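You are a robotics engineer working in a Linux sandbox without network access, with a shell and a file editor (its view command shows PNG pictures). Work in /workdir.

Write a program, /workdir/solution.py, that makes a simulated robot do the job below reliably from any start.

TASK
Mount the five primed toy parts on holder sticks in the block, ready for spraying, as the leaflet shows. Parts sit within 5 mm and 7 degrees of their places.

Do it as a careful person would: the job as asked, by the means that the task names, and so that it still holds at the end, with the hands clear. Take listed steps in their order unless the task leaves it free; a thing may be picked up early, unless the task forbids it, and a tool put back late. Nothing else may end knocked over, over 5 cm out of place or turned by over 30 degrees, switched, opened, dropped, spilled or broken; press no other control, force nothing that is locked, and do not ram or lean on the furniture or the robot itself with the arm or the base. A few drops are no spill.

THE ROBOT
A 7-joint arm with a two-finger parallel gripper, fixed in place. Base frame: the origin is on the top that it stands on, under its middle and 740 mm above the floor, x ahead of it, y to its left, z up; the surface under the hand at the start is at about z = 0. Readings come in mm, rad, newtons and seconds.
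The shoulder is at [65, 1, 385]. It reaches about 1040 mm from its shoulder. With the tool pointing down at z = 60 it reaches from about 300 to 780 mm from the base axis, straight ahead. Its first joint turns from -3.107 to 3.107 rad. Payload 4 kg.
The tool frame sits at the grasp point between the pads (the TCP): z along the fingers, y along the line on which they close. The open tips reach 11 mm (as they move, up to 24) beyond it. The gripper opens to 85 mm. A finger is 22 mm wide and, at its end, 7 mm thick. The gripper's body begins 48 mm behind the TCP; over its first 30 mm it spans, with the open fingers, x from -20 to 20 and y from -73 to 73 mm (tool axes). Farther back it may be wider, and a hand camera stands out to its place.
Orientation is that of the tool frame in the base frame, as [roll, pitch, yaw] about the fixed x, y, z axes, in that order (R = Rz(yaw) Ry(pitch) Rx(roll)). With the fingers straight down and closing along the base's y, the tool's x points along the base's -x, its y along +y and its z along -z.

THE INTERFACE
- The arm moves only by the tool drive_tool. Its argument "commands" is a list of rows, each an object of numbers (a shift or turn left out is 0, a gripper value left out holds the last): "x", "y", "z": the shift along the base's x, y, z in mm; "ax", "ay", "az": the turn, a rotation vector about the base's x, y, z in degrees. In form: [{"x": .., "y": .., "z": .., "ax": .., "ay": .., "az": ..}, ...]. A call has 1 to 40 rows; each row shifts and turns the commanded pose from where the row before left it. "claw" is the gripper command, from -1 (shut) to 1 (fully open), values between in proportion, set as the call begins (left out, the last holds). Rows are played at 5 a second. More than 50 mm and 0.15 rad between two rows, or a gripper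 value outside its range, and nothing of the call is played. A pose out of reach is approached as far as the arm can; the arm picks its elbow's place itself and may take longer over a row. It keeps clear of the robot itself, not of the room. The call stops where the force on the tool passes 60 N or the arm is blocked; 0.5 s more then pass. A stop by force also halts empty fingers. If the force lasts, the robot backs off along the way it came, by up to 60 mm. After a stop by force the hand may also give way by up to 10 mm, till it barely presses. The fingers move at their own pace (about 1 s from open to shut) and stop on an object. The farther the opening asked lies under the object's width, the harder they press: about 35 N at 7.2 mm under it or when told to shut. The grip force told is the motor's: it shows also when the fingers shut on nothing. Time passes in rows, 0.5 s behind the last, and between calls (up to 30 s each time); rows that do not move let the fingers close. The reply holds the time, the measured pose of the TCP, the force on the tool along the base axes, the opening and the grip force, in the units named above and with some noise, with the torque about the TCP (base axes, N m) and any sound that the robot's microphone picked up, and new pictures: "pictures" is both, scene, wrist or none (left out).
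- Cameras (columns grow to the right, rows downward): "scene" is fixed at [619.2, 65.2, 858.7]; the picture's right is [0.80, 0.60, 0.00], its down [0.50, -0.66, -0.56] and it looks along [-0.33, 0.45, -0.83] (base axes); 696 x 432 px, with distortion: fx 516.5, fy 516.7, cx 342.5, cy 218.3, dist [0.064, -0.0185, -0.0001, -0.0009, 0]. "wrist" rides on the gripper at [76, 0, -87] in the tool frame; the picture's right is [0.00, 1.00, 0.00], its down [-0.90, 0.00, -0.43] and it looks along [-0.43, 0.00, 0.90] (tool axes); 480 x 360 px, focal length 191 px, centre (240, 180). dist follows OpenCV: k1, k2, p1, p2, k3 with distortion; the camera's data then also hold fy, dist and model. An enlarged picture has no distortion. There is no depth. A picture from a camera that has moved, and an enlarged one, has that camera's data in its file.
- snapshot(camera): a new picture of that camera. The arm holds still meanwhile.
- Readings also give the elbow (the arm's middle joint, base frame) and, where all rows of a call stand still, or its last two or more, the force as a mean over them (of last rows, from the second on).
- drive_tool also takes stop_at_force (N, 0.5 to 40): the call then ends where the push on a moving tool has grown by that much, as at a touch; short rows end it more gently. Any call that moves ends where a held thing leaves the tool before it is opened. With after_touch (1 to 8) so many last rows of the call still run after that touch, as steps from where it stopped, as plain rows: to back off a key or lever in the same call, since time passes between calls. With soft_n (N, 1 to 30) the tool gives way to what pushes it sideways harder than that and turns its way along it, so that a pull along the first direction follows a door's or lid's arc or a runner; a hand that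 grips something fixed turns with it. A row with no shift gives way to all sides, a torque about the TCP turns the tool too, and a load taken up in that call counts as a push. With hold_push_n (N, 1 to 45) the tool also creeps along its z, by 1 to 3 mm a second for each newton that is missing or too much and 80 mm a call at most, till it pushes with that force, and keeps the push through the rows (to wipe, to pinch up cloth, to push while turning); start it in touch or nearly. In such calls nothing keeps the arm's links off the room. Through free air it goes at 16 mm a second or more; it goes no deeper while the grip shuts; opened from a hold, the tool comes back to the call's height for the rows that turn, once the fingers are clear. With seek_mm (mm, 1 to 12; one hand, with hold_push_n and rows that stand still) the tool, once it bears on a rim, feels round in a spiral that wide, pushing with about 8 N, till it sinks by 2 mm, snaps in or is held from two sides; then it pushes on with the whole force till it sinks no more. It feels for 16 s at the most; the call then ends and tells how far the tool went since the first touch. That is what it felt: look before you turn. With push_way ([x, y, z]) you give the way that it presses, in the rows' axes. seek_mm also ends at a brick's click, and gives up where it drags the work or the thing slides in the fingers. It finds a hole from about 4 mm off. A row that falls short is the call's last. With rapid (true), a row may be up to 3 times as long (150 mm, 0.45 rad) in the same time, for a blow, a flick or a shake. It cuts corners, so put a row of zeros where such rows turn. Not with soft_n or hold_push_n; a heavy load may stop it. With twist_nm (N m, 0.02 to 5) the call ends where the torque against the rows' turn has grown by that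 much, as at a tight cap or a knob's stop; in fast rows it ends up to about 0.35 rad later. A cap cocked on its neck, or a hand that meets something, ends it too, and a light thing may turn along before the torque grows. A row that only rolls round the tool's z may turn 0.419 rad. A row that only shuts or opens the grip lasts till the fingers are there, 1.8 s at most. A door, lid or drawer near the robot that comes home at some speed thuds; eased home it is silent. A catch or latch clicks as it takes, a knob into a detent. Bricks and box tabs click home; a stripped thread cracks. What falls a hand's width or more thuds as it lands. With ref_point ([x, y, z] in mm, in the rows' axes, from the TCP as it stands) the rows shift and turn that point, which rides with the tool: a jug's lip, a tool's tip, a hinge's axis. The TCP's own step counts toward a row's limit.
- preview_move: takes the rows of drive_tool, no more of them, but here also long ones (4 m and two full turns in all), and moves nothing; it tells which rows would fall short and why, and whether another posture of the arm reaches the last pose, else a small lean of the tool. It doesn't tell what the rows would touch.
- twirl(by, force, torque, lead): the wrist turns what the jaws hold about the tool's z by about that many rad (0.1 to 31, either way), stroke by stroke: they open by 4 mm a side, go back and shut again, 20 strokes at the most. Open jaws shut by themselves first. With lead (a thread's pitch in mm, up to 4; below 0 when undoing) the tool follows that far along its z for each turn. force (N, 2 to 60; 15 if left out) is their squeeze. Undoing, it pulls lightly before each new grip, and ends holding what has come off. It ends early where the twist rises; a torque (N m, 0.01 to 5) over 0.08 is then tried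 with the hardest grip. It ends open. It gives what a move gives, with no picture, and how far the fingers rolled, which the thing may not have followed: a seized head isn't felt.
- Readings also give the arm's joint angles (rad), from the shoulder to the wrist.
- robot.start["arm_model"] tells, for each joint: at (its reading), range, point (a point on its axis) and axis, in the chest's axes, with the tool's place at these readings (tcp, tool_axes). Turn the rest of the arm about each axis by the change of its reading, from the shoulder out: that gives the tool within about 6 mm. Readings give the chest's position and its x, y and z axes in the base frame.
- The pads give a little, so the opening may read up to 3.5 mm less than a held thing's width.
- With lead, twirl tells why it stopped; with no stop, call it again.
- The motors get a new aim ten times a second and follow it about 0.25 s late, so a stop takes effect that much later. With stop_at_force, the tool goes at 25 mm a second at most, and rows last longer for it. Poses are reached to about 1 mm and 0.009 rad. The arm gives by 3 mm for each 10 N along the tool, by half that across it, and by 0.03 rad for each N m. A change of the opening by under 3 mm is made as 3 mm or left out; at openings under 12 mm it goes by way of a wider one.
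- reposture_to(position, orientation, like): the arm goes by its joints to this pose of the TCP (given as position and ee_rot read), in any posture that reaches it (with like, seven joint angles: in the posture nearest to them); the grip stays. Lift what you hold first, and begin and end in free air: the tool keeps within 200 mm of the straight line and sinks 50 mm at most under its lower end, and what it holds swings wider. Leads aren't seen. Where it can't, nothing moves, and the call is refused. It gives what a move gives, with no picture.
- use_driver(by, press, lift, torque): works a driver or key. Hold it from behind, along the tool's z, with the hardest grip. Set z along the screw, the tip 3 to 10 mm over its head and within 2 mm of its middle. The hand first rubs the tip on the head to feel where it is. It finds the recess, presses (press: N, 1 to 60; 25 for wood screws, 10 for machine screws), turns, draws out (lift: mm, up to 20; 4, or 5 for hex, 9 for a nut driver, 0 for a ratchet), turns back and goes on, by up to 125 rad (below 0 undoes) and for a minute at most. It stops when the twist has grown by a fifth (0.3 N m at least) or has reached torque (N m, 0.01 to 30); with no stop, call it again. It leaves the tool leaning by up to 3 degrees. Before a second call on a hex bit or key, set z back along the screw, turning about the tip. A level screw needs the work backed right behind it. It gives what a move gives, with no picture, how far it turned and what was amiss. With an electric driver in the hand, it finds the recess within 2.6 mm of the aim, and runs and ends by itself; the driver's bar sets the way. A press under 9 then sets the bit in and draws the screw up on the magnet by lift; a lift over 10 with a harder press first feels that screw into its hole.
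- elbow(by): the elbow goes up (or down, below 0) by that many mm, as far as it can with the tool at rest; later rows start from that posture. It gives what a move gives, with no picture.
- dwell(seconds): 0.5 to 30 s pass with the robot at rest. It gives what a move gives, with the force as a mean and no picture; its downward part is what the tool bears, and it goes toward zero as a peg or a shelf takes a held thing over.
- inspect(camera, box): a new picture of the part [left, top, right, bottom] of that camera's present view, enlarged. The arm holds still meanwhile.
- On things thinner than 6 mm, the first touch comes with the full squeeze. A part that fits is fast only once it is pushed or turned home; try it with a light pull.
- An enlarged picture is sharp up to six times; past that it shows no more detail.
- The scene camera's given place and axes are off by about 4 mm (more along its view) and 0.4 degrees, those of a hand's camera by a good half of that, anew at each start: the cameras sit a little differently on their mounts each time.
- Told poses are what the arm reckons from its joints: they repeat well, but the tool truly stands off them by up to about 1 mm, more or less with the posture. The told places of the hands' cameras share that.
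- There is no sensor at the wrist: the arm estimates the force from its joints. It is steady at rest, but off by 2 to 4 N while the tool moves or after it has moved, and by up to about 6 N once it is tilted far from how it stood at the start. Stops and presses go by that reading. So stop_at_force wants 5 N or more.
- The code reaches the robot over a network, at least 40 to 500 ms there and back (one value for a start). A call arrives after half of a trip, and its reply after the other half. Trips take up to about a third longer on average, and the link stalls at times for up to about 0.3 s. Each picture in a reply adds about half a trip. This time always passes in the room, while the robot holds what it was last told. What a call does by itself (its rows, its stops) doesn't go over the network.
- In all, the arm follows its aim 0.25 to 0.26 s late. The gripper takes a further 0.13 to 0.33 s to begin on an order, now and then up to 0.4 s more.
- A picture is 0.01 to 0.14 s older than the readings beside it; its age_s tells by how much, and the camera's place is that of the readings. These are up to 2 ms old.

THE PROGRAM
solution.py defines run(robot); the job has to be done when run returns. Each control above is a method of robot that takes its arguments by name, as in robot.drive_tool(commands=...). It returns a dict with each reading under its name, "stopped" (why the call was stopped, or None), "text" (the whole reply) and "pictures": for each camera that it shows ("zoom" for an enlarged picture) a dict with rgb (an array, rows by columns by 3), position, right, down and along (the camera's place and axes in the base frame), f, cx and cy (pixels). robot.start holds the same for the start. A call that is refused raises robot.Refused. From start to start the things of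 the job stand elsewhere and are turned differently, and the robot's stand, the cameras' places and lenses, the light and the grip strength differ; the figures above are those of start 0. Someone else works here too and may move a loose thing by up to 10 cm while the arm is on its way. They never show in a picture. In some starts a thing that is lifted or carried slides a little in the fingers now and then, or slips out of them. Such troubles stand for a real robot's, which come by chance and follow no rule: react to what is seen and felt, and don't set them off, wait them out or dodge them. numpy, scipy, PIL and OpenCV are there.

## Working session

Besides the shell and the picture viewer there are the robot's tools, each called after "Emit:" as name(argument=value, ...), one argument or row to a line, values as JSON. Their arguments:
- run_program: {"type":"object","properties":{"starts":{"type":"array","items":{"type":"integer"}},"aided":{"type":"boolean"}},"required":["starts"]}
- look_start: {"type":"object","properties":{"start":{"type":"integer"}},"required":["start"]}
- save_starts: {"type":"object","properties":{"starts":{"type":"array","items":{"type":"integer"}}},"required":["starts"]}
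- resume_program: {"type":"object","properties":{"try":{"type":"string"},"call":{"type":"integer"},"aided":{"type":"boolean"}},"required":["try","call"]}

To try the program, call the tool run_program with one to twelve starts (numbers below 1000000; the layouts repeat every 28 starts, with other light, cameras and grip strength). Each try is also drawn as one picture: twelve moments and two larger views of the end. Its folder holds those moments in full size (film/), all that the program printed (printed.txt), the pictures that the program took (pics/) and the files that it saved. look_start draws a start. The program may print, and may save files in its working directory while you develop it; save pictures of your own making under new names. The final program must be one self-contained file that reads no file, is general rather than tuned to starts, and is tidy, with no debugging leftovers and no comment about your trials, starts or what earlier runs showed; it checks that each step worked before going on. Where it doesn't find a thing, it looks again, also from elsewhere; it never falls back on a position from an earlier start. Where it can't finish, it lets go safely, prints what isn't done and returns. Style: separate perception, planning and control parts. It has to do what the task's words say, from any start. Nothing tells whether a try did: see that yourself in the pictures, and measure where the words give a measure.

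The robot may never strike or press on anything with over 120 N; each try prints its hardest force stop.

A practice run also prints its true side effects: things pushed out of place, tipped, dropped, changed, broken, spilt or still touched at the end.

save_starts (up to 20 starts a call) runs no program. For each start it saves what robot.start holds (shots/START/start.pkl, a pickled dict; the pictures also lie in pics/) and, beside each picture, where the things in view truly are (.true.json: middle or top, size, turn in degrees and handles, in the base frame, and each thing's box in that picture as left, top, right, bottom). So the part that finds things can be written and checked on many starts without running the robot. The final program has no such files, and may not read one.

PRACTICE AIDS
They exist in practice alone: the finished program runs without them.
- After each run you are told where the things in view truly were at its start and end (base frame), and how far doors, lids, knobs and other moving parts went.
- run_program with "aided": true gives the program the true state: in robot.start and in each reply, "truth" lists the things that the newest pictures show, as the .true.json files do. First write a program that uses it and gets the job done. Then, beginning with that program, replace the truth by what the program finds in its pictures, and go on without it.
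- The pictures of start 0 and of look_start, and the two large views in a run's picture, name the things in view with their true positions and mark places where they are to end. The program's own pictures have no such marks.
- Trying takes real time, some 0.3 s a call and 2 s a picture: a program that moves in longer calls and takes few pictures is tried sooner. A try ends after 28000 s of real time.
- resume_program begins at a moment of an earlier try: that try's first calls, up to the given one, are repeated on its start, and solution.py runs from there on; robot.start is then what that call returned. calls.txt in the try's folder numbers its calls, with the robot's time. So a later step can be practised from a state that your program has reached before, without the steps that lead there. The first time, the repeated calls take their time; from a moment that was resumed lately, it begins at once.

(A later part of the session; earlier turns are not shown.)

```bash
cd /workdir; cat dev.py; cat wrapper.py; cat viz.py; cat toff.py; cat ed.py
```

```text
"""Development wrapper: logs what the job does and keeps every view with the fits made on it."""
import sys,time,pickle,traceback; sys.path.insert(0,'/workdir')
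import sol, viz
from viz import *
TROUBLES=4; LOG=None; T0=time.time()
def log(*a):
    print(f'{time.time()-T0:5.0f}',*a,file=LOG,flush=True)
def fmt(x):
    if isinstance(x,Thing): return f'{x.kind.name[:5]}@{x.middle.round(1)}t{degrees_between(axis_of(x.pose),UP):.1f}m{x.match:.2f}s{x.shown:.1f}'
    return str(x)
STATE={'n':0,'depth':0,'job':None}
def save(tag,views,things,others=()):
    ims=[]
    for v in views[:6]:
        im=draw(v,things,balls=()); ims.append(cv2.resize(im,(int(im.shape[1]*360/im.shape[0]),360),interpolation=cv2.INTER_AREA))
    STATE['n']+=1; name=f'o{STATE["n"]:03d}_{tag}'; mont(ims,min(len(ims),3),name+'.jpg'); return name
def wrap_fn(name,views_at):
    f=getattr(sol,name)
    def g(*a,**k):
        r=f(*a,**k); vs=a[views_at]
        extra=''
        if name in('find_held','follow'): extra='moved '+str((r.middle-a[0].middle).round(1))+f' {degrees_between(axis_of(r.pose),axis_of(a[0].pose)):.1f}deg per view '+str(np.round([match_of(r,[v]) for v in vs],2).tolist())
        tag=save(name,vs,[r]); log('   ',name,fmt(r),extra,tag)
        if name in('find_block','find_leaflet'): pickle.dump(dict(views=[pack(v) for v in vs],board=a[1].pose),open(tag+'.pkl','wb'))
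        if name=='find_held': pickle.dump(dict(kind=a[0].kind.name,pose=a[0].pose,tool=a[1],views=[pack(v) for v in vs]),open(tag+'.pkl','wb'))
        return r
    setattr(sol,name,g)
for n,i in (('find_board',0),('find_block',0),('find_leaflet',0),('identify_part',1),('identify_stick',1),('follow',1),('find_held',2)): wrap_fn(n,i)
_rs=sol.round_spots
def rs_(views,world):
    r=_rs(views,world); STATE['n']+=1
    pickle.dump(dict(views=[pack(v) for v in views],world=pack_world(world)),open(f'o{STATE["n"]:03d}_stock.pkl','wb')); return r
sol.round_spots=rs_
_fit=sol.fit
def fit_(plays,views,reaches,others=()):
    before={b:b.pose.copy() for b in plays}; _fit(plays,views,reaches,others)
    if len(plays)>1:
        th=[b for b in plays if isinstance(b,Thing)]
        log('    joint',' | '.join((fmt(b) if b in th else b.name)+' d'+str((place_of(b.pose)-place_of(before[b])).round(1))+f'{np.degrees(np.linalg.norm(pose_error(b.pose,before[b])[1])):.1f}' for b in plays),save('joint',views,th))
sol.fit=fit_
_gone=sol.has_gone
def gone_(thing,views,others):
    r=_gone(thing,views,others); looks=[match_of(thing,[v],others,slack=1.5) for v in views]
    if r or (max(l[1] for l in looks)>.75 and max(l[0] for l in looks)<.35): log('    gone?',r,fmt(thing),np.round(looks,2).tolist(),save('gone',views,[thing]))
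    return r
sol.has_gone=gone_
def wrap_m(cls,name,after=None):
    f=getattr(cls,name)
    def g(self,*a,**k):
        if not after: log(name,*[fmt(x) if isinstance(x,Thing) else getattr(x,'name',x if isinstance(x,(int,float)) else '') for x in a])
        r=f(self,*a,**k)
        if after: after(self,r,*a,**k)
        return r
    setattr(cls,name,g)
for n in ('survey','get_bearings','fetch','mount','set_down','wind_up'): wrap_m(Job,n)
wrap_m(Job,'take_stock',lambda s,r:log('  stock',[fmt(t) for t in s.world.loose],[(k[0].name[:5],k[1]) for k in s.world.mounted]))
wrap_m(Job,'travel',lambda s,r,st:log(f'  travel cost {st.cost:.1f} tilt {degrees_between(axis_of(st.pose),-UP):.0f}',s.arm.angles))
wrap_m(Job,'push_home',lambda s,r,mouth,seat:log('  push',r,'foot-seat',(place_of(s.carried_thing().pose)-seat).round(1),'F',STATE['last'].get('force')))
wrap_m(Job,'book',lambda s,r,t,hole:log('  book',t.kind.name,hole,(t.kind,hole) in s.world.mounted,(t.middle-s.world.seat(t.kind,hole)-UP*t.kind.waist).round(1),f'{degrees_between(axis_of(t.pose),UP):.1f}'))
class Spy:
    def __init__(s,r): s.r=r; s.start=r.start; s.Refused=r.Refused; s.n=0
    def __getattr__(s,name):
        f=getattr(s.r,name)
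        def g(**k):
            s.n+=1
            try: r=f(**k)
            except s.r.Refused as e: log(f'   #{s.n} REFUSED',name,str(e)[:200]); raise
            if 'position' in r:
                STATE['last']=r
                keys=('time_s','position','ee_rot','force','ft_torque','opening','grasp_force','joint angles','elbow','chest','joints allow')
                extra=[l for l in r['text'].split('\n') if l and not l.startswith(keys)] if name!='snapshot' else []
                extra=[l for l in extra if not l.startswith(('mean force','stopped in'))]
                if r['stopped'] or 'claw' in k or extra or max(map(abs,r['force']))>9: log(f'   #{s.n} {name} t{r["time_s"]:.0f}',r['position'],'open',r['opening'],'F',r['force'],(r['stopped'] or '')[:70],' '.join(l for l in extra if not l.startswith(('mean force','stopped in')))[:200])
            return r
        return g
def run(robot):
    global LOG,T0
    LOG=open('log.txt','w'); T0=time.time(); said=[]
    def say(*a): log('PRINT',*a); said.append(' '.join(map(str,a)))
    sol.print=say; Job.MOST_TROUBLES=TROUBLES
    try: sol.run(Spy(robot))
    except Exception: log(traceback.format_exc()); print(traceback.format_exc()[-600:])
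    print('; '.join(s for s in said if not s.startswith('Mounted')),f'[{time.time()-T0:.0f}s]')
import sys; sys.path.insert(0,'/workdir')
from dev import run
import cv2,numpy as np,json,pickle
import sol
from sol import *
from mont import mont
np.set_printoptions(precision=2,suppress=True,linewidth=170)
def pic(path):
    d=json.load(open(path.replace('.png','.json'))); d={k:(np.array(v) if isinstance(v,list) else v) for k,v in d.items()}
    d['rgb']=cv2.imread(path)[:,:,::-1].copy(); return d
def draw(view,things,rgb=None,scale=1,balls=(),crop=None):
    if rgb is None: rgb=view.rgb
    im=cv2.resize(rgb[:,:,::-1],None,fx=scale,fy=scale,interpolation=cv2.INTER_CUBIC).copy()
    allp=[]
    for t in things:
        p,tg=outline(t.kind,t.pose,view); s=view.sees(p,balls); u=(view.project(p)+.5)*scale-.5
        allp.append(u)
        for x,ok in zip(u,s):
            if abs(x).max()<1e4: cv2.circle(im,tuple(int(round(v*8)) for v in x),8,(0,255,0) if ok else (0,0,255),-1,cv2.LINE_AA,3)
        x=u.min(0)
        if abs(x).max()<1e4: cv2.putText(im,f'{t.kind.name[:2]}{t.match:.2f}',(int(x[0]),int(x[1])-3),0,.4,(255,0,0),1)
    if crop is not None:
        u=np.vstack(allp); a=np.maximum(u.min(0)-crop,0).astype(int); b=(u.max(0)+crop).astype(int); im=im[a[1]:b[1],a[0]:b[0]]
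    return im
_init=View.__init__
def _keep(self,picture,*a,**k):
    _init(self,picture,*a,**k); self.rgb=picture['rgb']; self.picture=picture
View.__init__=_keep
def load_log(path):
    log=pickle.load(open(path+'/log.pkl','rb')); cams={'scene':Camera('scene'),'wrist':Camera('wrist')}
    for e in log:
        e['view']=View(e['picture'],cams[e['cam']],[Box(*b) for b in e['blinds']])
    return log,cams

def pack(v): return dict(picture=v.picture,cam=(v.camera.name,v.camera.pose),blinds=[(b.frame,b.low,b.high) for b in v.blinds])
def unpack(d): return View(d['picture'],Camera(*d['cam']),[Box(*b) for b in d['blinds']])
KINDS={k.name:k for k in KIT}
ALLK={k.name:k for k in list(KIT)+[BOARD,BLOCK,LEAFLET]}
def pack_world(w):
    p=lambda t:t and (t.kind.name,t.pose)
    return dict(board=p(w.board),leaflet=p(w.leaflet),block=p(w.block),rack=w.rack_known,loose=[p(t) for t in w.loose],mounted={(k.name,h):p(t) for (k,h),t in w.mounted.items()})
def unpack_world(d):
    u=lambda t:t and Thing(ALLK[t[0]],t[1])
    return World(u(d['board']),u(d['leaflet']),u(d['block']),d['rack'],[u(t) for t in d['loose']],{(ALLK[k],h):u(t) for (k,h),t in d['mounted'].items()})
import json,pickle,time,sys,numpy as np
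from sol import *
np.set_printoptions(precision=2,suppress=True,linewidth=170)
NAMES={'long holder stick':LONG,'short holder stick':SHORT,'primed toy head':HEAD,'primed toy body':BODY}
def truth_of(i):
    a=json.load(open(f'/workdir/shots/{i}/pics/000_scene.true.json'))['things']; b=json.load(open(f'/workdir/shots/{i}/pics/000_wrist.true.json'))['things']
    return a+[x for x in b if x['name'] not in [y['name'] for y in a]]
def world_of(t,s=None):
    g=lambda n:[x for x in t if n in x['name']]
    L=sorted(g('long'),key=lambda x:0); ya=np.radians(L[0]['yaw']-90); d=np.array([np.cos(ya),np.sin(ya),0])
    c=np.mean([x['centre'] for x in L],0)+210*d; c[2]=12
    w=World(Thing(BOARD,pose_of(c,yawed(ya))))
    w.rack_known=True
    b=g('block')[0]; w.block=Thing(BLOCK,pose_of(np.add(b['centre'],[0,0,20]),yawed(np.radians(b['yaw']))))
    if g('leaflet'):
        l=g('leaflet')[0]; R=yawed(np.radians(l['yaw'])); w.leaflet=Thing(LEAFLET,pose_of(np.array(l['centre'])*[1,1,0]-R[:,1]*96.5,R))
    elif s:
        w.leaflet=find_leaflet([View(s['pictures']['scene'],Camera('scene'))],w.board)
    for x in t:
        k=NAMES.get(x['name'])
        if k in STICKS:
            w.loose.append(Thing(k,pose_of(np.array(x['centre'])+d*k.length/2,aligning(UP,-d))))
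        elif k:
            ax=UP if not x['tilt'] else yawed(np.radians(x['yaw']))@turn([0,np.radians(x['tilt']),0])@UP
            w.loose.append(Thing(k,pose_of(np.array(x['centre'])-ax*k.length/2,aligning(UP,ax))))
    return w
def simulate(i,w=None,dump=True):
    s=pickle.load(open(f'/workdir/shots/{i}/start.pkl','rb')); K=Kinematics(s); P=Planner(K,s['pictures']['scene']['position']); w=w or world_of(truth_of(i),s); q=np.array(s['joint angles'])
    t0=time.time(); out=[]
    q=P.viewpoint(Space(w),w.board.middle,450,yaw_of(w.board.pose)+np.array([0,np.pi]),0,q).angles
    def route(tag,*a):
        r=P.route(Space(w,ground=UNDER_PART_HEIGHT),*a)
        if not r:
            out.append(tag)
            if dump: print(tag,i,a[0],a[1],P.room_along(Space(w),np.array(a[:2]),a[2],a[3] if len(a)>3 else None))
        return r
    for trip in range(16):
        at={t.kind for t in w.loose}; kind=next((k for k in KIT if k in at and w.free_holes(k)),None)
        if not kind: break
        g=P.choose_grasp(w,kind,q)
        if not g:
            out.append(f'{kind.name[0].upper()}-NOGRASP'); w.loose.remove(next(t for t in w.loose if t.kind is kind)); continue
        route('NOR1',q,g.stance.angles,open_width(kind))
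        w.loose.remove(g.thing); held=g.held
        hole,st=P.delivery(w,held,g.stance.angles)
        route('NOR2',g.stance.angles,st.angles,kind.width,held)
        out.append(f"{kind.name[0].upper()}{hole if hole is not None else 'SET'}:{g.stance.cost:.1f}+{st.cost:.1f}({degrees_between(axis_of(g.stance.pose),-UP):.0f}/{degrees_between(axis_of(st.pose),-UP):.0f})")
        q=st.angles
        if hole is None: w.loose.append(Thing(kind,st.pose@held.pose))
        else: w.mounted[kind,hole]=Thing(kind,pose_of(w.seat(kind,hole)))
    print(i,f'{time.time()-t0:.0f}s',' '.join(out),flush=True)
if __name__=='__main__':
  for i in map(int,sys.argv[1:]): simulate(i)
def sub(path,a,b):
    path='/workdir/src/'+{'m':'1_model','v':'2_perception','p':'3_planning','c':'4_control','j':'5_job'}[path]+'.py' if len(path)==1 else path
    s=open(path).read(); assert s.count(a)==1,(s.count(a),path,a); open(path,'w').write(s.replace(a,b))
def between(path,a,b,new):
    path='/workdir/src/'+{'m':'1_model','v':'2_perception','p':'3_planning','c':'4_control','j':'5_job'}[path]+'.py' if len(path)==1 else path
    s=open(path).read(); assert s.count(a)==1,(s.count(a),a); i=s.index(a); j=s.index(b,i+1) if b else len(s); open(path,'w').write(s[:i]+new+s[j:])
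```

```bash
cd /workdir/runs/022_start40; grep -n "fetch head\|PRINT" log.txt | head -30; echo; tail -90 log.txt | cut -c1-230
```

```text
156:  551 fetch head
176:  605 fetch head
194:  646 fetch head
202:  672 PRINT Trouble: no pose of the arm is free for the next step
217:  686 PRINT Trouble: no pose of the arm is free for the next step
232:  695 PRINT Trouble: no pose of the arm is free for the next step
247:  706 PRINT Trouble: no pose of the arm is free for the next step
250:  706 PRINT Trouble: no pose of the arm is free for the next step
251:  706 PRINT Not mounted: 1 x head

  572     find_held head@[492.8  95.5  92.7]t1.1m0.72s1.2 moved [ 0.3  0.8 -0.3] 0.4deg per view [[0.62, 0.84], [0.91, 0.41]] o078_find_held
  572 mount 0 
  573    #325 REFUSED reposture_to it found no way there; nothing moved
  576    #327 REFUSED reposture_to it found no way there; nothing moved
  584   travel cost 0.5 tilt 10 [-0.37  0.45  0.02  2.01 -0.3   0.67  1.58]
  587     find_held head@[443.9 -92.1 202.3]t0.1m0.70s1.4 moved [0.8 1.2 0.8] 0.2deg per view [[0.67, 0.85], [0.76, 0.53]] o079_find_held
  587     joint head@[443.8 -92.4 201.9]t0.1m0.74s1.3 d[-0.  -0.2 -0.4]0.1 | block@[393.8 -40.2  51.9]t0.1m0.65s0.9 d[-0.1 -0.2  0. ]0.0 | scene d[-0.2  0.3  0. ]0.0 | long @[442.6 -95.  101.9]t0.2m0.61s1.2 d[-0.2 -0.3  0.1]0.2 o0
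  590     find_held head@[442.5 -95.3 170.6]t0.1m0.68s1.4 moved [0.  0.5 0.3] 0.2deg per view [[0.64, 0.84], [0.74, 0.53]] o081_find_held
  590     joint head@[442.6 -95.2 170.3]t0.2m0.72s1.4 d[ 0.2  0.1 -0.3]0.1 | block@[394.1 -39.9  51.9]t0.2m0.66s0.8 d[0.3 0.3 0.1]0.0 | scene d[0.2 0.4 0.1]0.0 | long @[442.9 -94.6 101.8]t0.3m0.61s0.8 d[ 0.4  0.3 -0.1]0.1 o082_joi
  598   push True foot-seat [0.3 0.1 0.5] F [0.4, -2.0, -0.4]
  600     find_held head@[442.9 -95.  147. ]t6.4m0.73s1.3 moved [-0.  -0.4 -0. ] 6.6deg per view [[0.68, 0.85], [0.83, 0.44]] o083_find_held
  602    #345 drive_tool t463 [441.8, -97.6, 159.0] open 58.0 F [0.3, -1.9, -0.3]  
  605     follow head@[442.8 -95.5 146. ]t0.3m0.69s1.9 moved [ 0.1 -0.6  0. ] 0.3deg per view [[0.69, 1.0], [0.69, 0.89]] o084_follow
  605   book head 0 True [ 0.1 -0.6  0. ] 0.3
  605 fetch head
  607    #349 drive_tool t467 [441.6, -98.0, 219.0] open 58.0 F [-0.9, -1.1, -1.3]  
  609   travel cost 0.2 tilt 10 [-0.08  0.86 -0.01  1.69 -0.3   0.59  1.63]
  611     follow head@[568.   18.2  28. ]t0.2m0.79s1.5 moved [ 0.4 -0.   0.6] 0.2deg per view [[0.74, 1.0], [0.89, 0.52]] o085_follow
  611     identify_part head@[568.   18.2  28.1]t0.0m0.80s1.6  o086_identify_part
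  617    #361 drive_tool t479 [567.4, 15.6, 40.0] open 43.9 F [-1.0, -1.9, -0.6]  
  622     find_held head@[567.6  18.9  92. ]t0.6m0.77s1.2 moved [-0.2  0.2 -0.6] 0.6deg per view [[0.7, 0.84], [0.92, 0.36]] o087_find_held
  622 mount 1 
  627   travel cost 0.7 tilt 9 [-0.74  0.53 -0.7   2.02  0.33  0.87  2.38]
  629     find_held head@[377.1 -54.  206. ]t0.4m0.59s1.2 moved [0.4 1.5 0.6] 0.3deg per view [[0.55, 0.87], [0.71, 0.3]] o088_find_held
  629     joint head@[377.3 -54.2 205.6]t0.5m0.61s1.2 d[ 0.3 -0.2 -0.4]0.1 | block@[393.9 -40.2  51.7]t0.2m0.67s0.5 d[-0.2 -0.3 -0.3]0.1 | scene d[-0.3  0.5  0. ]0.0 | long @[383.  -59.3 102.3]t0.0m0.53s1.1 d[-0.2 -0.3  0.3]0.3 o0
  632     find_held head@[382.3 -59.2 171.7]t0.2m0.64s1.2 moved [-0.1 -0.7  0.2] 0.1deg per view [[0.64, 0.86], [0.64, 0.32]] o090_find_held
  632     joint head@[382.6 -59.3 171.2]t0.4m0.68s1.1 d[ 0.3 -0.2 -0.5]0.1 | block@[394.1 -40.1  51.7]t0.2m0.72s0.4 d[0.2 0.1 0.1]0.0 | scene d[-0.1  0.6  0. ]0.0 | long @[382.9 -59.2 102.2]t0.6m0.57s0.8 d[-0.7 -0.2 -0. ]0.5 o091_
  639   push True foot-seat [-0.4  0.2  0.2] F [-0.4, -1.6, 0.7]
  641     find_held head@[381.7 -58.6 147.1]t0.1m0.73s1.1 moved [-0.7  0.2  0.7] 0.3deg per view [[0.7, 0.81], [0.82, 0.31]] o092_find_held
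  643    #381 drive_tool t496 [384.3, -60.7, 159.0] open 58.4 F [-0.3, -1.7, 0.9]  
  646     follow head@[382.6 -58.  146.6]t0.3m0.72s1.8 moved [-0.1  0.9  0.8] 0.3deg per view [[0.8, 1.0], [0.62, 0.82]] o093_follow
  646   book head 1 True [-0.1  0.9  0.8] 0.3
  646 fetch head
  656    #385 drive_tool t505 [391.8, -66.0, 218.6] open 58.8 F [-0.8, -0.6, -1.1]  
  661   travel cost 1.6 tilt 20 [ 0.55  0.77 -0.02  2.32 -0.81  0.37 -0.14]
  662     follow head@[220.6 205.   18.9]t131.2m0.66s1.5 moved [ 0.5 -0.5  0.2] 0.9deg per view [[0.61, 1.0], [0.75, 0.5]] o094_follow
  663     identify_part head@[220.1 205.1  18.4]t131.0m0.66s1.5  o095_identify_part
  668    #397 drive_tool t524 [223.2, 204.3, 28.0] open 43.6 F [-0.7, -1.9, -0.6]  
  672     find_held head@[222.3 205.2  85.4]t131.6m0.80s0.8 moved [ 1.6 -0.2  1.4] 0.5deg per view [[0.8, 0.77], [0.19, 0.05]] o096_find_held
  672 set_down 
  672 PRINT Trouble: no pose of the arm is free for the next step
  672 survey
  680   travel cost 0.6 tilt 12 [-0.44  0.25  0.04  1.74 -0.25  1.1   1.41]
  684     follow body@[434.7 -39.4 108.5]t0.5m0.81s2.0 moved [-0.1  0.  -0.2] 0.5deg per view [[0.81, 1.0], [0.82, 1.0]] o097_follow
  684   book body 0 True [-0.1  0.  -0.2] 0.5
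  684     follow body@[374.9  -2.7 108.5]t0.5m0.84s2.0 moved [ 0.1  0.7 -0.1] 0.5deg per view [[0.84, 1.0], [0.84, 1.0]] o098_follow
  684   book body 1 True [ 0.1  0.7 -0.1] 0.5
  684     follow head@[442.8 -95.5 145.7]t0.2m0.75s2.0 moved [ 0.8 -0.3 -0.1] 0.2deg per view [[0.77, 1.0], [0.72, 1.0]] o099_follow
  684   book head 0 True [ 0.8 -0.3 -0.1] 0.2
  684     follow head@[382.  -58.1 145.7]t0.4m0.75s2.0 moved [-0.1  1.  -0.1] 0.4deg per view [[0.83, 1.0], [0.68, 1.0]] o100_follow
  684   book head 1 True [-0.1  1.  -0.1] 0.4
  684     follow long @[322.1 -22.7 101.9]t0.2m0.60s1.6 moved [-0.   0.2  0.1] 0.2deg per view [[0.6, 0.83], [0.56, 0.79]] o101_follow
  684   book long stick 2 True [-0.   0.2  0.1] 0.2
  686   stock [] [('long ', 0), ('long ', 1), ('short', 0), ('short', 1), ('body', 0), ('body', 1), ('head', 0), ('head', 1), ('long ', 2)]
  686 set_down 
  686 PRINT Trouble: no pose of the arm is free for the next step
  686 survey
  689   travel cost 0.0 tilt 12 [-0.44  0.25  0.04  1.74 -0.25  1.1   1.41]
  693     follow body@[434.7 -39.4 108.5]t0.5m0.81s2.0 moved [-0.1 -0.  -0.2] 0.5deg per view [[0.81, 1.0], [0.81, 1.0]] o103_follow
  693   book body 0 True [-0.1 -0.  -0.2] 0.5
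  693     follow body@[374.9  -2.7 108.5]t0.5m0.83s2.0 moved [ 0.1  0.6 -0.1] 0.5deg per view [[0.83, 1.0], [0.83, 1.0]] o104_follow
  693   book body 1 True [ 0.1  0.6 -0.1] 0.5
  693     follow head@[442.8 -95.5 145.7]t0.2m0.76s2.0 moved [ 0.8 -0.4 -0.2] 0.2deg per view [[0.81, 1.0], [0.72, 1.0]] o105_follow
  693   book head 0 True [ 0.8 -0.4 -0.2] 0.2
  693     follow head@[382.  -58.1 145.7]t0.3m0.73s2.0 moved [-0.1  1.  -0.1] 0.3deg per view [[0.8, 1.0], [0.67, 1.0]] o106_follow
  693   book head 1 True [-0.1  1.  -0.1] 0.3
  693     follow long @[322.1 -22.8 101.8]t0.3m0.61s1.5 moved [0.  0.2 0.1] 0.3deg per view [[0.59, 0.8], [0.59, 0.8]] o107_follow
  693   book long stick 2 True [0.  0.2 0.1] 0.3
  695   stock [] [('long ', 0), ('long ', 1), ('short', 0), ('short', 1), ('body', 0), ('body', 1), ('head', 0), ('head', 1), ('long ', 2)]
  695 set_down 
  695 PRINT Trouble: no pose of the arm is free for the next step
  695 survey
  698   travel cost 0.0 tilt 12 [-0.44  0.25  0.04  1.74 -0.25  1.1   1.41]
  704     follow body@[434.7 -39.4 108.5]t0.4m0.81s2.0 moved [-0.1  0.  -0.2] 0.4deg per view [[0.81, 1.0], [0.82, 1.0]] o109_follow
  704   book body 0 True [-0.1  0.  -0.2] 0.4
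  704     follow body@[374.9  -2.7 108.5]t0.6m0.84s2.0 moved [ 0.1  0.6 -0.1] 0.6deg per view [[0.84, 1.0], [0.84, 1.0]] o110_follow
  704   book body 1 True [ 0.1  0.6 -0.1] 0.6
  704     follow head@[442.8 -95.5 145.7]t0.2m0.76s2.0 moved [ 0.8 -0.4 -0.1] 0.2deg per view [[0.78, 1.0], [0.75, 1.0]] o111_follow
  704   book head 0 True [ 0.8 -0.4 -0.1] 0.2
  704     follow head@[382.  -58.1 145.7]t0.3m0.76s2.0 moved [-0.1  1.  -0.1] 0.3deg per view [[0.84, 1.0], [0.69, 1.0]] o112_follow
  704   book head 1 True [-0.1  1.  -0.1] 0.3
  704     follow long @[322.1 -22.7 101.9]t0.2m0.60s1.6 moved [-0.   0.2  0.1] 0.2deg per view [[0.59, 0.83], [0.57, 0.81]] o113_follow
  704   book long stick 2 True [-0.   0.2  0.1] 0.2
  706   stock [] [('long ', 0), ('long ', 1), ('short', 0), ('short', 1), ('body', 0), ('body', 1), ('head', 0), ('head', 1), ('long ', 2)]
  706 set_down 
  706 PRINT Trouble: no pose of the arm is free for the next step
  706 wind_up
  706 set_down 
  706 PRINT Trouble: no pose of the arm is free for the next step
  706 PRINT Not mounted: 1 x head
```

```bash
cd /workdir/runs/022_start36; grep -n "fetch head\|PRINT" log.txt | head -30; echo; n=$(grep -n "fetch head" log.txt | head -1 | cut -d: -f1); tail -n +$n log.txt | grep -v "book\|follow body" | cut -c1-260
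```

```text
150:  578 fetch head
168:  631 fetch head
186:  681 fetch head
199:  727 fetch head
203:  736 PRINT Trouble: a head isn't where it was
219:  752 fetch head
230:  790 PRINT Trouble: the seat of the head isn't where it was
248:  813 PRINT Trouble: the seat of the head isn't where it was
266:  833 PRINT Trouble: the seat of the head isn't where it was
272:  848 PRINT Not mounted: 1 x head

  578 fetch head
  580    #286 drive_tool t465 [541.2, 15.9, 179.0] open 58.1 F [-0.5, 1.3, 1.2]  
  583   travel cost 0.4 tilt 10 [ 0.25  1.18  0.02  0.87 -0.18  0.97  0.89]
  587     follow head@[736.  210.2  28.7]t0.5m0.72s2.0 moved [-0.7 -1.1  1.4] 0.5deg per view [[0.73, 1.0], [0.71, 1.0]] o076_follow
  587     identify_part head@[736.  210.1  28.6]t0.0m0.72s2.0  o077_identify_part
  595    #298 drive_tool t481 [734.8, 208.5, 41.0] open 43.9 F [-1.2, 0.8, 2.1]  
  601     find_held head@[736.4 210.   94. ]t0.9m0.58s1.1 moved [-0.3  0.4 -0.2] 0.4deg per view [[0.58, 0.82], [0.57, 0.3]] o078_find_held
  601 mount 0 
  604   travel cost 0.2 tilt 9 [ 0.14  0.68 -0.    1.56 -0.18  0.81  1.02]
  609     find_held head@[589.4 121.7 201.3]t0.1m0.54s1.2 moved [ 0.1  0.5 -0. ] 0.1deg per view [[0.59, 0.84], [0.42, 0.34]] o079_find_held
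  609     joint head@[589.  121.6 200.9]t0.2m0.68s1.2 d[-0.4 -0.1 -0.4]0.1 | block@[565.7  50.5  51.9]t0.1m0.65s0.5 d[-0.7  0.1 -0.2]0.0 | scene d[-1.   0.6  0.1]0.0 | long @[588.7 119.4 102.7]t0.1m0.50s1.2 d[-1.1  0.2  0. ]0.5 o080_joint
  613     find_held head@[589.4 119.1 171.9]t0.1m0.58s1.2 moved [ 0.8 -0.4  0.8] 0.1deg per view [[0.52, 0.83], [0.72, 0.33]] o081_find_held
  613     joint head@[588.9 118.8 171.3]t0.0m0.68s1.2 d[-0.5 -0.3 -0.6]0.1 | block@[566.3  50.3  51.9]t0.1m0.66s0.5 d[ 0.5 -0.3  0. ]0.1 | scene d[-0.6  0.6  0. ]0.0 | long @[589.2 119.3 102.6]t0.4m0.61s0.8 d[ 0.5  0.3 -0.1]0.3 o082_joint
  622   push True foot-seat [-0.2 -0.2 -0.3] F [1.0, 0.1, 3.5]
  625     find_held head@[589.4 120.4 146.6]t0.2m0.59s1.1 moved [0.4 0.6 0.4] 0.2deg per view [[0.58, 0.82], [0.63, 0.3]] o083_find_held
  628    #318 drive_tool t503 [588.2, 118.3, 158.6] open 58.5 F [0.9, 0.1, 2.6]  
  631     follow head@[589.  120.  146.7]t0.7m0.55s2.0 moved [-0.2 -0.   0.7] 0.7deg per view [[0.71, 1.0], [0.38, 1.0]] o084_follow
  631 fetch head
  632    #322 drive_tool t508 [586.0, 113.5, 218.1] open 58.5 F [-0.5, 0.5, 0.6]  
  634   travel cost 0.5 tilt 20 [ 0.05  1.2   0.    0.88 -0.32  0.83  0.92]
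  637     follow head@[801.7 110.1  28.1]t0.6m0.71s2.0 moved [-0.7 -0.7  0.8] 0.6deg per view [[0.74, 1.0], [0.68, 1.0]] o085_follow
  637     identify_part head@[801.7 110.1  28.1]t0.0m0.72s2.0  o086_identify_part
  644    #334 drive_tool t523 [797.8, 107.0, 40.8] open 44.5 F [-1.0, 1.1, 1.7]  
  649     find_held head@[801.9 110.5  93.2]t0.4m0.69s1.0 moved [-0.4  1.   0.7] 0.4deg per view [[0.68, 0.83], [0.61, 0.17]] o087_find_held
  649 mount 1 
  660   travel cost 0.6 tilt 20 [ 0.33  0.76  0.04  1.44  0.35  1.05 -1.97]
  663     find_held head@[587.7  50.8 201. ]t0.1m0.50s1.5 moved [-0.5 -0.4  0.4] 0.4deg per view [[0.51, 0.82], [0.49, 0.73]] o088_find_held
  663     joint head@[587.4  51.  200.3]t0.1m0.58s1.6 d[-0.3  0.2 -0.7]0.2 | block@[566.5  50.2  51.9]t0.1m0.68s0.3 d[ 0.3 -0.  -0. ]0.0 | scene d[-0.3  0.6  0. ]0.0 | long @[588.6  49.6 102. ]t0.3m0.53s0.7 d[-0.5  0.2  0.1]0.6 o089_joint
  666     find_held head@[588.3  50.2 171.6]t0.6m0.58s1.6 moved [-0.  -0.   0.9] 0.1deg per view [[0.63, 0.83], [0.53, 0.77]] o090_find_held
  666     joint head@[588.2  50.3 171. ]t0.5m0.60s1.6 d[-0.1  0.1 -0.6]0.1 | block@[566.8  50.5  51.9]t0.1m0.65s0.3 d[ 0.2  0.2 -0. ]0.0 | scene d[-0.1  0.4  0.1]0.0 | long @[588.8  49.7 102.1]t0.3m0.59s0.6 d[0.1 0.1 0. ]0.1 o091_joint
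  672   push True foot-seat [-0.3 -0.1 -0.5] F [-0.8, -0.4, 2.4]
  675     find_held head@[588.7  50.2 146.2]t0.4m0.71s1.5 moved [0.2 0.  0.4] 0.2deg per view [[0.71, 0.8], [0.72, 0.7]] o092_find_held
  679    #353 drive_tool t551 [588.3, 55.4, 158.2] open 58.5 F [-0.7, -0.4, 2.1]  
  681     follow head@[588.1  51.6 146.1]t0.6m0.79s2.0 moved [-0.7  1.5  0.2] 0.6deg per view [[0.78, 1.0], [0.81, 1.0]] o093_follow
  681 fetch head
  684    #357 drive_tool t556 [586.4, 76.2, 214.6] open 58.5 F [0.0, 0.6, 0.7]  
  687   travel cost 1.1 tilt 40 [ 0.12  1.4  -0.01  0.63 -0.72  0.68 -1.97]
  689     follow head@[890.1 232.6  20.2]t111.4m0.55s1.5 moved [-1.2 -2.1  1.9] 1.5deg per view [[0.56, 1.0], [0.55, 0.46]] o094_follow
  690     identify_part head@[889.6 232.2  20.5]t112.7m0.58s1.5  o095_identify_part
  696    #369 drive_tool t574 [884.4, 226.6, 29.7] open 43.2 F [-0.1, 1.7, 3.2]  
  700     find_held head@[890.3 232.8  86.3]t112.4m0.83s0.8 moved [ 0.   0.3 -0.5] 0.4deg per view [[0.86, 0.78], [0.06, 0.05]] o096_find_held
  700 set_down 
  702    #374 REFUSED reposture_to it found no way there; nothing moved
  705    #376 REFUSED reposture_to it found no way there; nothing moved
  712   travel cost 4.1 tilt 38 [ 0.29  1.27 -0.03  0.84 -2.46 -1.32 -2.46]
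  717     find_held head@[699.6  -2.   91.8]t112.1m0.69s1.5 moved [-0.6 -0.2 -0.2] 0.7deg per view [[0.79, 0.77], [0.58, 0.73]] o097_find_held
  723    #386 drive_tool t598 [701.7, 5.0, 46.5] open 58.1 F [-0.1, 0.5, 0.9]  
  727 fetch head
  730    #388 drive_tool t601 [701.7, 4.7, 107.0] open 58.1 F [-0.3, 1.3, -1.0]  
  735   travel cost 1.2 tilt 50 [-0.39  1.3  -0.    0.97 -0.9   1.28 -0.9 ]
  736     gone? True head@[700.8  -3.2  36.7]t112.3m0.00s0.0 [[0.18, 1.0], [0.0, 0.0]] o098_gone
  736 PRINT Trouble: a head isn't where it was
  736 survey
  737    #393 drive_tool t613 [700.2, -8.4, 97.0] open 58.1 F [0.1, 2.4, 4.1]  
  740   travel cost 0.4 tilt 12 [ 0.24  0.36  0.02  1.59  0.2   1.09 -1.12]
  745     follow head@[589.3 120.4 145.9]t0.2m0.64s2.0 moved [-0.8 -0.2 -0.1] 0.2deg per view [[0.78, 1.0], [0.5, 1.0]] o101_follow
  745     follow head@[587.7  51.6 146. ]t0.7m0.77s2.0 moved [-1.3  1.   0.1] 0.7deg per view [[0.77, 1.0], [0.76, 1.0]] o102_follow
  745     follow long @[587.9 -19.8 101.7]t0.4m0.52s1.6 moved [-0.  -0.4 -0. ] 0.4deg per view [[0.55, 0.81], [0.49, 0.81]] o103_follow
  752     identify_part head@[697.3   0.3  31.7]t114.9m0.70s4.9  o105_identify_part
  752   stock ['head@[697.3   0.3  31.7]t114.9m0.70s4.9'] [('long ', 0), ('long ', 1), ('short', 0), ('short', 1), ('body', 0), ('body', 1), ('head', 0), ('head', 1), ('long ', 2)]
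  752 fetch head
  756    #405 drive_tool t631 [534.1, 51.5, 360.3] open 58.1 F [-0.5, 0.5, 0.1]  
  759   travel cost 0.9 tilt 50 [-0.38  1.35 -0.01  0.86 -0.84  1.36 -0.91]
  761     follow head@[697.4  -0.4  33. ]t114.0m0.82s1.0 moved [ 0.1 -0.7  1.3] 1.0deg per view [[0.82, 1.0], [0.0, 0.0]] o106_follow
  762     identify_part head@[697.3  -0.8  33.1]t113.1m0.84s1.0  o107_identify_part
  769    #417 drive_tool t649 [696.5, -8.6, 40.5] open 43.5 F [-0.5, 2.4, 3.4]  
  774     find_held head@[697.2   0.5  96.3]t113.0m0.68s0.8 moved [ 0.1  0.5 -0.6] 0.4deg per view [[0.68, 0.82], [0.0, 0.0]] o108_find_held
  774 mount 2 
  787   travel cost 1.7 tilt 65 [-0.54  1.14  0.    1.23 -0.92  1.57  2.48]
  790     find_held head@[587.6 -18.6 200.6]t0.2m0.62s0.8 moved [-1.3  0.3  0.1] 0.3deg per view [[0.62, 0.8], [0.0, 0.0]] o109_find_held
  790     joint head@[587.5 -18.6 200.6]t0.3m0.63s0.8 d[-0.1  0.   0. ]0.1 | block@[566.7  50.5  51.8]t0.1m0.12s0.0 d[-0.3 -0.5 -0. ]0.0 | scene d[0. 0. 0.]0.0 | long @[587.1 -20.2 101.7]t0.1m0.36s0.5 d[-0.9 -0.1 -0. ]0.3 o110_joint
  790 PRINT Trouble: the seat of the head isn't where it was
  790 survey
  794   travel cost 0.3 tilt 12 [-0.14  0.76 -0.02  0.9  -0.12  1.66  2.45]
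  803     follow head@[589.3 120.4 146. ]t0.0m0.69s2.0 moved [-0.7 -0.4 -0. ] 0.0deg per view [[0.84, 1.0], [0.54, 1.0]] o113_follow
  803     follow head@[587.9  51.7 146.1]t0.5m0.77s2.0 moved [-1.1  0.9  0.3] 0.5deg per view [[0.77, 1.0], [0.77, 1.0]] o114_follow
  803     follow long @[587.9 -19.8 101.9]t0.4m0.50s1.6 moved [ 0.  -0.7  0.1] 0.4deg per view [[0.53, 0.81], [0.47, 0.82]] o115_follow
  805   stock [] [('long ', 0), ('long ', 1), ('short', 0), ('short', 1), ('body', 0), ('body', 1), ('head', 0), ('head', 1), ('long ', 2)]
  805 mount 2 
  810   travel cost 1.4 tilt 64 [-0.54  1.14 -0.01  1.22 -0.91  1.57  2.47]
  813     find_held head@[588.9 -18.1 200.3]t0.3m0.55s0.8 moved [ 0.5  0.3 -0.5] 0.1deg per view [[0.55, 0.81], [0.0, 0.0]] o117_find_held
  813     joint head@[589.  -18.1 200.3]t0.2m0.56s0.8 d[ 0.  0. -0.]0.0 | block@[566.8  50.7  51.9]t0.1m0.10s0.0 d[-0.2 -0.5 -0. ]0.0 | scene d[0. 0. 0.]0.0 | long @[587.4 -20.5 101.8]t0.3m0.34s0.5 d[-0.6 -0.5 -0. ]0.1 o118_joint
  813 PRINT Trouble: the seat of the head isn't where it was
  813 survey
  817   travel cost 0.3 tilt 12 [-0.14  0.76 -0.01  0.9  -0.13  1.65  2.46]
  823     follow head@[589.2 120.1 146.2]t0.1m0.67s2.0 moved [-0.7 -0.7  0.2] 0.1deg per view [[0.82, 1.0], [0.51, 1.0]] o121_follow
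  823     follow head@[587.7  51.4 146.5]t0.5m0.77s2.0 moved [-1.2  0.7  0.6] 0.5deg per view [[0.82, 1.0], [0.73, 1.0]] o122_follow
  824     follow long @[587.6 -19.9 102. ]t0.4m0.48s1.6 moved [-0.3 -0.7  0.3] 0.4deg per view [[0.53, 0.79], [0.43, 0.8]] o123_follow
  825   stock [] [('long ', 0), ('long ', 1), ('short', 0), ('short', 1), ('body', 0), ('body', 1), ('head', 0), ('head', 1), ('long ', 2)]
  825 mount 2 
  830   travel cost 1.4 tilt 64 [-0.54  1.13  0.    1.23 -0.91  1.57  2.47]
  833     find_held head@[588.3 -19.4 201.2]t0.2m0.42s0.8 moved [-0.2 -0.9  0.6] 0.2deg per view [[0.42, 0.8], [0.0, 0.0]] o125_find_held
  833     joint head@[588.4 -19.5 201.3]t0.5m0.47s0.8 d[ 0.  -0.   0.1]0.2 | block@[566.8  50.5  51.9]t0.1m0.11s0.1 d[-0.1 -0.6  0. ]0.0 | scene d[0. 0. 0.]0.0 | long @[587.4 -20.3 102. ]t0.1m0.36s0.5 d[ 0.1 -0.2 -0. ]0.3 o126_joint
  833 PRINT Trouble: the seat of the head isn't where it was
  833 wind_up
  833 set_down 
  836   travel cost 3.0 tilt 64 [-0.68  1.46 -0.01  0.84 -0.81  1.67  2.48]
  839     find_held head@[ 583.2 -116.6   83.7]t0.2m0.63s0.9 moved [ 0.  -0.   0.5] 0.2deg per view [[0.62, 0.79], [0.31, 0.09]] o127_find_held
  846    #465 drive_tool t709 [583.6, -127.5, 33.8] open 57.5 F [-0.2, 1.3, 3.2]  
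  848 PRINT Not mounted: 1 x head
```

```bash
cd /workdir/runs/022_start34; grep -n "fetch head\|PRINT" log.txt | head -30; echo; n=$(grep -n "fetch head" log.txt | sed -n 3p | cut -d: -f1); tail -n +$n log.txt | grep -v "book\|follow body" | cut -c1-260
```

```text
177:  658 fetch head
195:  699 fetch head
213:  743 fetch head
261:  883 PRINT Trouble: the head doesn't go onto its seat
279:  916 PRINT Trouble: it found no way there; nothing moved
298:  950 PRINT Trouble: it found no way there; nothing moved
316:  983 PRINT Trouble: it found no way there; nothing moved
319:  983 PRINT Trouble: no pose of the arm is free for the next step
320:  983 PRINT Not mounted: 1 x head

  743 fetch head
  744    #393 drive_tool t574 [459.1, 10.5, 217.8] open 57.6 F [0.9, -0.2, -0.4]  
  747   travel cost 0.6 tilt 30 [ 0.78  0.84  0.01  2.22 -0.12 -0.45  0.01]
  749     follow head@[431.  334.   20.8]t37.0m0.59s2.0 moved [ 3.7 -2.   2.4] 0.5deg per view [[0.61, 1.0], [0.56, 1.0]] o118_follow
  750     identify_part head@[430.9 334.   20.6]t35.7m0.56s2.0  o119_identify_part
  756    #405 drive_tool t592 [425.7, 330.6, 30.4] open 42.9 F [0.8, -1.0, 2.6]  
  761     find_held head@[431.5 333.5  86.1]t34.7m0.48s1.5 moved [-0.1 -0.  -0.3] 1.1deg per view [[0.45, 0.79], [0.52, 0.73]] o120_find_held
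  761 mount 2 
  768   travel cost 1.0 tilt 66 [ 1.12  0.91  0.02  2.28 -1.92 -1.12 -0.04]
  771     find_held head@[402.   65.8 199.9]t5.3m0.60s1.5 moved [ 0.2  1.1 -0.5] 5.4deg per view [[0.58, 0.74], [0.62, 0.78]] o121_find_held
  771     joint head@[402.1  65.4 199.5]t5.8m0.61s1.5 d[ 0.2 -0.2 -0.4]0.7 | block@[468.6  31.5  51.5]t0.2m0.61s0.2 d[-0.1 -0.4  0.1]0.1 | scene d[-0.4  0.5  0.1]0.0 | long @[402.6  64.  102.1]t0.2m0.57s1.1 d[-0.4 -0.6 -0.1]0.2 o122_joint
  774     find_held head@[402.9  64.7 171.7]t0.9m0.61s1.5 moved [-0.4  0.2  0.4] 0.9deg per view [[0.58, 0.75], [0.65, 0.79]] o123_find_held
  774     joint head@[403.1  64.4 171.2]t1.1m0.62s1.5 d[ 0.4 -0.2 -0.4]0.8 | block@[468.9  31.5  51.5]t0.2m0.56s0.2 d[ 0.3 -0.   0.1]0.0 | scene d[-0.3  0.6  0.2]0.0 | long @[402.5  64.2 102. ]t0.5m0.69s0.8 d[-0.4  0.1 -0.1]0.2 o124_joint
  782   push False foot-seat [-0.5  0.1  4. ] F [-1.8, -1.4, 8.8]
  787     find_held head@[402.2  64.7 171.9]t1.2m0.65s1.5 moved [-0.4  0.4  0.7] 1.5deg per view [[0.54, 0.72], [0.75, 0.8]] o125_find_held
  787     joint head@[402.4  64.4 171.6]t1.7m0.63s1.5 d[ 0.2 -0.2 -0.3]0.5 | block@[468.7  31.4  51.6]t0.2m0.54s0.2 d[-0.2 -0.1  0.1]0.0 | scene d[-0.4  0.4  0.2]0.0 | long @[402.9  64.  102.1]t0.6m0.68s0.8 d[ 0.2 -0.3  0.1]0.1 o126_joint
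  797    #431 drive_tool t621 [395.7, 70.2, 156.1] open 42.9 F [-0.8, -0.5, 12.4]  
  797   push False foot-seat [ 0.4 -2.2  6.5] F [-0.8, -0.5, 12.4]
  803     find_held head@[403.   64.8 172.3]t5.6m0.51s1.6 moved [0.  0.1 1.5] 5.6deg per view [[0.5, 0.76], [0.51, 0.82]] o127_find_held
  803     joint head@[403.3  64.2 171.8]t6.0m0.52s1.6 d[ 0.2 -0.5 -0.5]0.5 | block@[468.9  30.8  51.6]t0.2m0.50s0.3 d[ 0.1 -0.6 -0.1]0.1 | scene d[-1.   0.6  0.2]0.0 | long @[403.1  65.7 102.3]t1.7m0.61s0.8 d[ 0.1 -0.2  0.2]1.4 o128_joint
  810    #439 drive_tool t629 [397.3, 73.3, 164.1] open 40.7 F [-1.1, -0.4, 1.0] stopped in row 7: the force on the tool changed by as much as was aske 
  810   push False foot-seat [ 2.1  0.6 16.8] F [-1.1, -0.4, 1.0]
  814     find_held head@[403.3  66.8 175.3]t1.5m0.42s1.6 moved [0.3 0.3 3.9] 1.7deg per view [[0.36, 0.74], [0.46, 0.83]] o129_find_held
  814     joint head@[403.3  66.7 175.3]t2.7m0.40s1.6 d[-0.1  0.2  0. ]1.2 | block@[468.4  31.5  51.7]t0.2m0.51s0.3 d[-0.5  0.7  0.2]0.0 | scene d[-0.3  0.1  0.1]0.0 | long @[402.4  63.6 102.2]t0.3m0.67s0.9 d[-0.1 -0.3 -0.1]1.4 o130_joint
  815 mount 2 
  817   travel cost 1.8 tilt 83 [ 1.18  1.19  0.01  2.15 -1.98 -1.36 -0.11]
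  820     find_held head@[402.5  65.  201.2]t9.7m0.47s1.6 moved [0.1 0.4 0.6] 9.8deg per view [[0.34, 0.72], [0.58, 0.85]] o131_find_held
  820     joint head@[402.6  64.8 201.1]t9.4m0.46s1.6 d[ 0.2 -0.2 -0.1]0.4 | block@[468.5  31.5  51.8]t0.2m0.54s0.3 d[0.1 0.1 0.1]0.1 | scene d[-0.2  0.1  0.2]0.0 | long @[402.5  63.8 102.3]t0.0m0.67s0.9 d[0.3 0.6 0.1]0.3 o132_joint
  824     find_held head@[401.6  63.  171.4]t2.5m0.45s1.6 moved [-0.4 -0.1 -0.3] 2.2deg per view [[0.29, 0.74], [0.6, 0.82]] o133_find_held
  824     joint head@[401.6  63.  171.4]t2.6m0.45s1.6 d[ 0. -0. -0.]0.3 | block@[468.7  31.7  51.9]t0.2m0.57s0.3 d[0.2 0.1 0.1]0.0 | scene d[-0.   0.1  0.1]0.0 | long @[402.5  63.9 102.3]t0.2m0.69s0.7 d[-0.3  0.1  0. ]0.2 o134_joint
  831    #456 drive_tool t644 [395.9, 70.5, 159.6] open 40.7 F [-1.7, -0.4, 0.7] stopped in row 7: the force on the tool changed by as much as was aske 
  831   push False foot-seat [ 0.4 -1.7 18.8] F [-1.7, -0.4, 0.7]
  835     find_held head@[402.8  63.8 171.1]t0.8m0.44s1.5 moved [ 0.1 -0.1  0.1] 1.0deg per view [[0.26, 0.74], [0.6, 0.8]] o135_find_held
  835     joint head@[402.8  63.7 171.2]t1.2m0.43s1.5 d[ 0.1 -0.   0. ]0.4 | block@[468.9  31.6  52. ]t0.2m0.58s0.3 d[ 0.2 -0.   0. ]0.0 | scene d[-0.1  0.1  0.1]0.0 | long @[402.6  64.1 102.2]t0.0m0.73s0.7 d[ 0.3  0.1 -0.2]0.2 o136_joint
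  842    #464 drive_tool t652 [395.8, 71.8, 159.3] open 40.7 F [-0.3, 0.1, 1.2] stopped in row 7: the force on the tool changed by as much as was aske 
  842   push False foot-seat [ 0.2 -0.5 18.8] F [-0.3, 0.1, 1.2]
  847     find_held head@[401.8  64.4 171.1]t0.5m0.46s1.6 moved [-0.2  0.1  0.1] 0.5deg per view [[0.28, 0.75], [0.62, 0.82]] o137_find_held
  847     joint head@[401.9  64.2 171. ]t0.8m0.45s1.6 d[ 0.2 -0.1 -0.1]0.5 | block@[469.   31.5  52. ]t0.2m0.56s0.3 d[ 0.  -0.1  0. ]0.0 | scene d[-0.1  0.1  0. ]0.0 | long @[402.8  64.2 102.1]t0.2m0.70s0.7 d[ 0.3 -0.1 -0.1]0.1 o138_joint
  855    #472 drive_tool t660 [398.1, 71.1, 159.2] open 40.7 F [-1.5, -0.5, 1.1] stopped in row 6: the force on the tool changed by as much as was aske 
  855   push False foot-seat [ 2.3 -1.1 18.6] F [-1.5, -0.5, 1.1]
  860     find_held head@[402.9  64.1 171.2]t0.4m0.46s1.5 moved [-0.   0.2 -0. ] 0.3deg per view [[0.26, 0.72], [0.64, 0.82]] o139_find_held
  860     joint head@[403.   63.8 171. ]t0.6m0.46s1.5 d[ 0.2 -0.3 -0.2]0.4 | block@[469.1  31.4  52. ]t0.2m0.56s0.3 d[ 0.2 -0.1  0. ]0.0 | scene d[-0.2  0.2  0.1]0.0 | long @[402.8  64.1 102.1]t0.1m0.70s0.7 d[-0.1  0.1 -0.1]0.1 o140_joint
  868    #480 drive_tool t669 [396.0, 71.9, 159.1] open 40.7 F [-2.2, 0.3, 1.9] stopped in row 7: the force on the tool changed by as much as was aske 
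  868   push False foot-seat [ 0.2 -0.3 18.3] F [-2.2, 0.3, 1.9]
  873     find_held head@[402.7  64.6 171.2]t0.4m0.48s1.5 moved [-0.3  0.2  0.2] 0.3deg per view [[0.32, 0.72], [0.63, 0.81]] o141_find_held
  873     joint head@[402.8  64.4 171. ]t0.9m0.46s1.5 d[ 0.3 -0.2 -0.2]0.6 | block@[469.4  31.5  52.1]t0.2m0.57s0.3 d[0.2 0.  0. ]0.0 | scene d[-0.1  0.3  0.1]0.0 | long @[402.9  64.3 102. ]t0.1m0.71s0.7 d[ 0.2  0.1 -0.1]0.1 o142_joint
  880    #488 drive_tool t677 [395.1, 69.6, 158.7] open 40.7 F [-1.0, -0.8, 0.5] stopped in row 7: the force on the tool changed by as much as was aske 
  880   push False foot-seat [-1.  -2.6 17.8] F [-1.0, -0.8, 0.5]
  883 PRINT Trouble: the head doesn't go onto its seat
  883 survey
  894   travel cost 1.0 tilt 12 [-0.09  0.15  0.01  1.87 -0.21  0.99  1.01]
  899     follow head@[505.  -33.  146.9]t0.2m0.74s2.0 moved [ 0.4 -0.6  1.1] 0.2deg per view [[0.74, 1.0], [0.74, 1.0]] o145_follow
  899     follow head@[456.4  17.4 146.9]t0.7m0.71s1.8 moved [2.3 1.3 0.8] 0.7deg per view [[0.71, 1.0], [0.68, 1.0]] o146_follow
  899     follow long @[404.2  64.4 103. ]t0.2m0.60s1.4 moved [ 0.7 -0.   0.6] 0.2deg per view [[0.52, 0.83], [0.5, 0.81]] o147_follow
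  901   stock [] [('long ', 0), ('long ', 1), ('short', 0), ('short', 1), ('body', 0), ('body', 1), ('head', 0), ('head', 1), ('long ', 2)]
  901 mount 2 
  911    #504 REFUSED reposture_to it found no way there; nothing moved
  914    #506 REFUSED reposture_to it found no way there; nothing moved
  916    #508 REFUSED reposture_to it found no way there; nothing moved
  916 PRINT Trouble: it found no way there; nothing moved
  916 survey
  927   travel cost 0.9 tilt 12 [-0.09  0.16  0.02  1.87 -0.21  1.    1.02]
  934     follow head@[504.7 -32.9 146.7]t0.3m0.71s2.0 moved [ 0.2 -0.6  0.9] 0.3deg per view [[0.69, 1.0], [0.72, 1.0]] o151_follow
  934     follow head@[456.1  17.5 146.7]t0.6m0.73s1.8 moved [2.2 1.4 0.7] 0.6deg per view [[0.71, 1.0], [0.71, 1.0]] o152_follow
  934     follow long @[403.8  64.6 102.8]t0.1m0.61s1.4 moved [0.5 0.1 0.4] 0.1deg per view [[0.53, 0.81], [0.52, 0.81]] o153_follow
  935   stock [] [('long ', 0), ('long ', 1), ('short', 0), ('short', 1), ('body', 0), ('body', 1), ('head', 0), ('head', 1), ('long ', 2)]
  936 mount 2 
  940    #521 REFUSED reposture_to it found no way there; nothing moved
  946    #524 REFUSED reposture_to it found no way there; nothing moved
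  949    #526 REFUSED reposture_to it found no way there; nothing moved
  950    #528 REFUSED reposture_to it found no way there; nothing moved
  950 PRINT Trouble: it found no way there; nothing moved
  950 survey
  961   travel cost 0.9 tilt 12 [-0.04  0.15  0.06  1.87 -0.22  0.99  1.02]
  967     follow head@[505.  -33.  146.9]t0.2m0.71s2.0 moved [ 0.4 -0.5  1.1] 0.2deg per view [[0.72, 1.0], [0.71, 1.0]] o157_follow
  967     follow head@[456.4  17.4 146.9]t0.8m0.74s1.8 moved [2.3 1.4 0.8] 0.8deg per view [[0.76, 1.0], [0.71, 1.0]] o158_follow
  967     follow long @[404.2  64.4 102.9]t0.3m0.60s1.4 moved [0.8 0.  0.6] 0.3deg per view [[0.51, 0.8], [0.51, 0.83]] o159_follow
  968   stock [] [('long ', 0), ('long ', 1), ('short', 0), ('short', 1), ('body', 0), ('body', 1), ('head', 0), ('head', 1), ('long ', 2)]
  968 mount 2 
  979    #542 REFUSED reposture_to it found no way there; nothing moved
  981    #544 REFUSED reposture_to it found no way there; nothing moved
  983    #546 REFUSED reposture_to it found no way there; nothing moved
  983 PRINT Trouble: it found no way there; nothing moved
  983 wind_up
  983 set_down 
  983 PRINT Trouble: no pose of the arm is free for the next step
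  983 PRINT Not mounted: 1 x head
```

```bash
cd /workdir/runs/022_start34; python3 -c "
import cv2,numpy as np
ims=[cv2.imread(f) for f in ['o119_identify_part.jpg','o120_find_held.jpg','o123_find_held.jpg','o127_find_held.jpg','o133_find_held.jpg']]
print([i.shape for i in ims])
w=max(i.shape[1] for i in ims)
ims=[cv2.copyMakeBorder(i,0,0,0,w-i.shape[1],0) for i in ims]
cv2.imwrite('/workdir/my/a.png',np.vstack(ims[:3]));cv2.imwrite('/workdir/my/b.png',np.vstack(ims[3:]))"; sed -n 1,12p printed.txt | cut -c1-400; ls | grep -v "^o[0-9]"
```

```text
[(360, 1154, 3), (360, 1154, 3), (360, 1154, 3), (360, 1154, 3), (360, 1154, 3)]
Trouble: the head doesn't go onto its seat; Trouble: it found no way there; nothing moved; Trouble: it found no way there; nothing moved; Trouble: it found no way there; nothing moved; Trouble: no pose of the arm is free for the next step; Not mounted: 1 x head [983s]
calls.txt
film
film.png
log.txt
pics
printed.txt
solution.py
```

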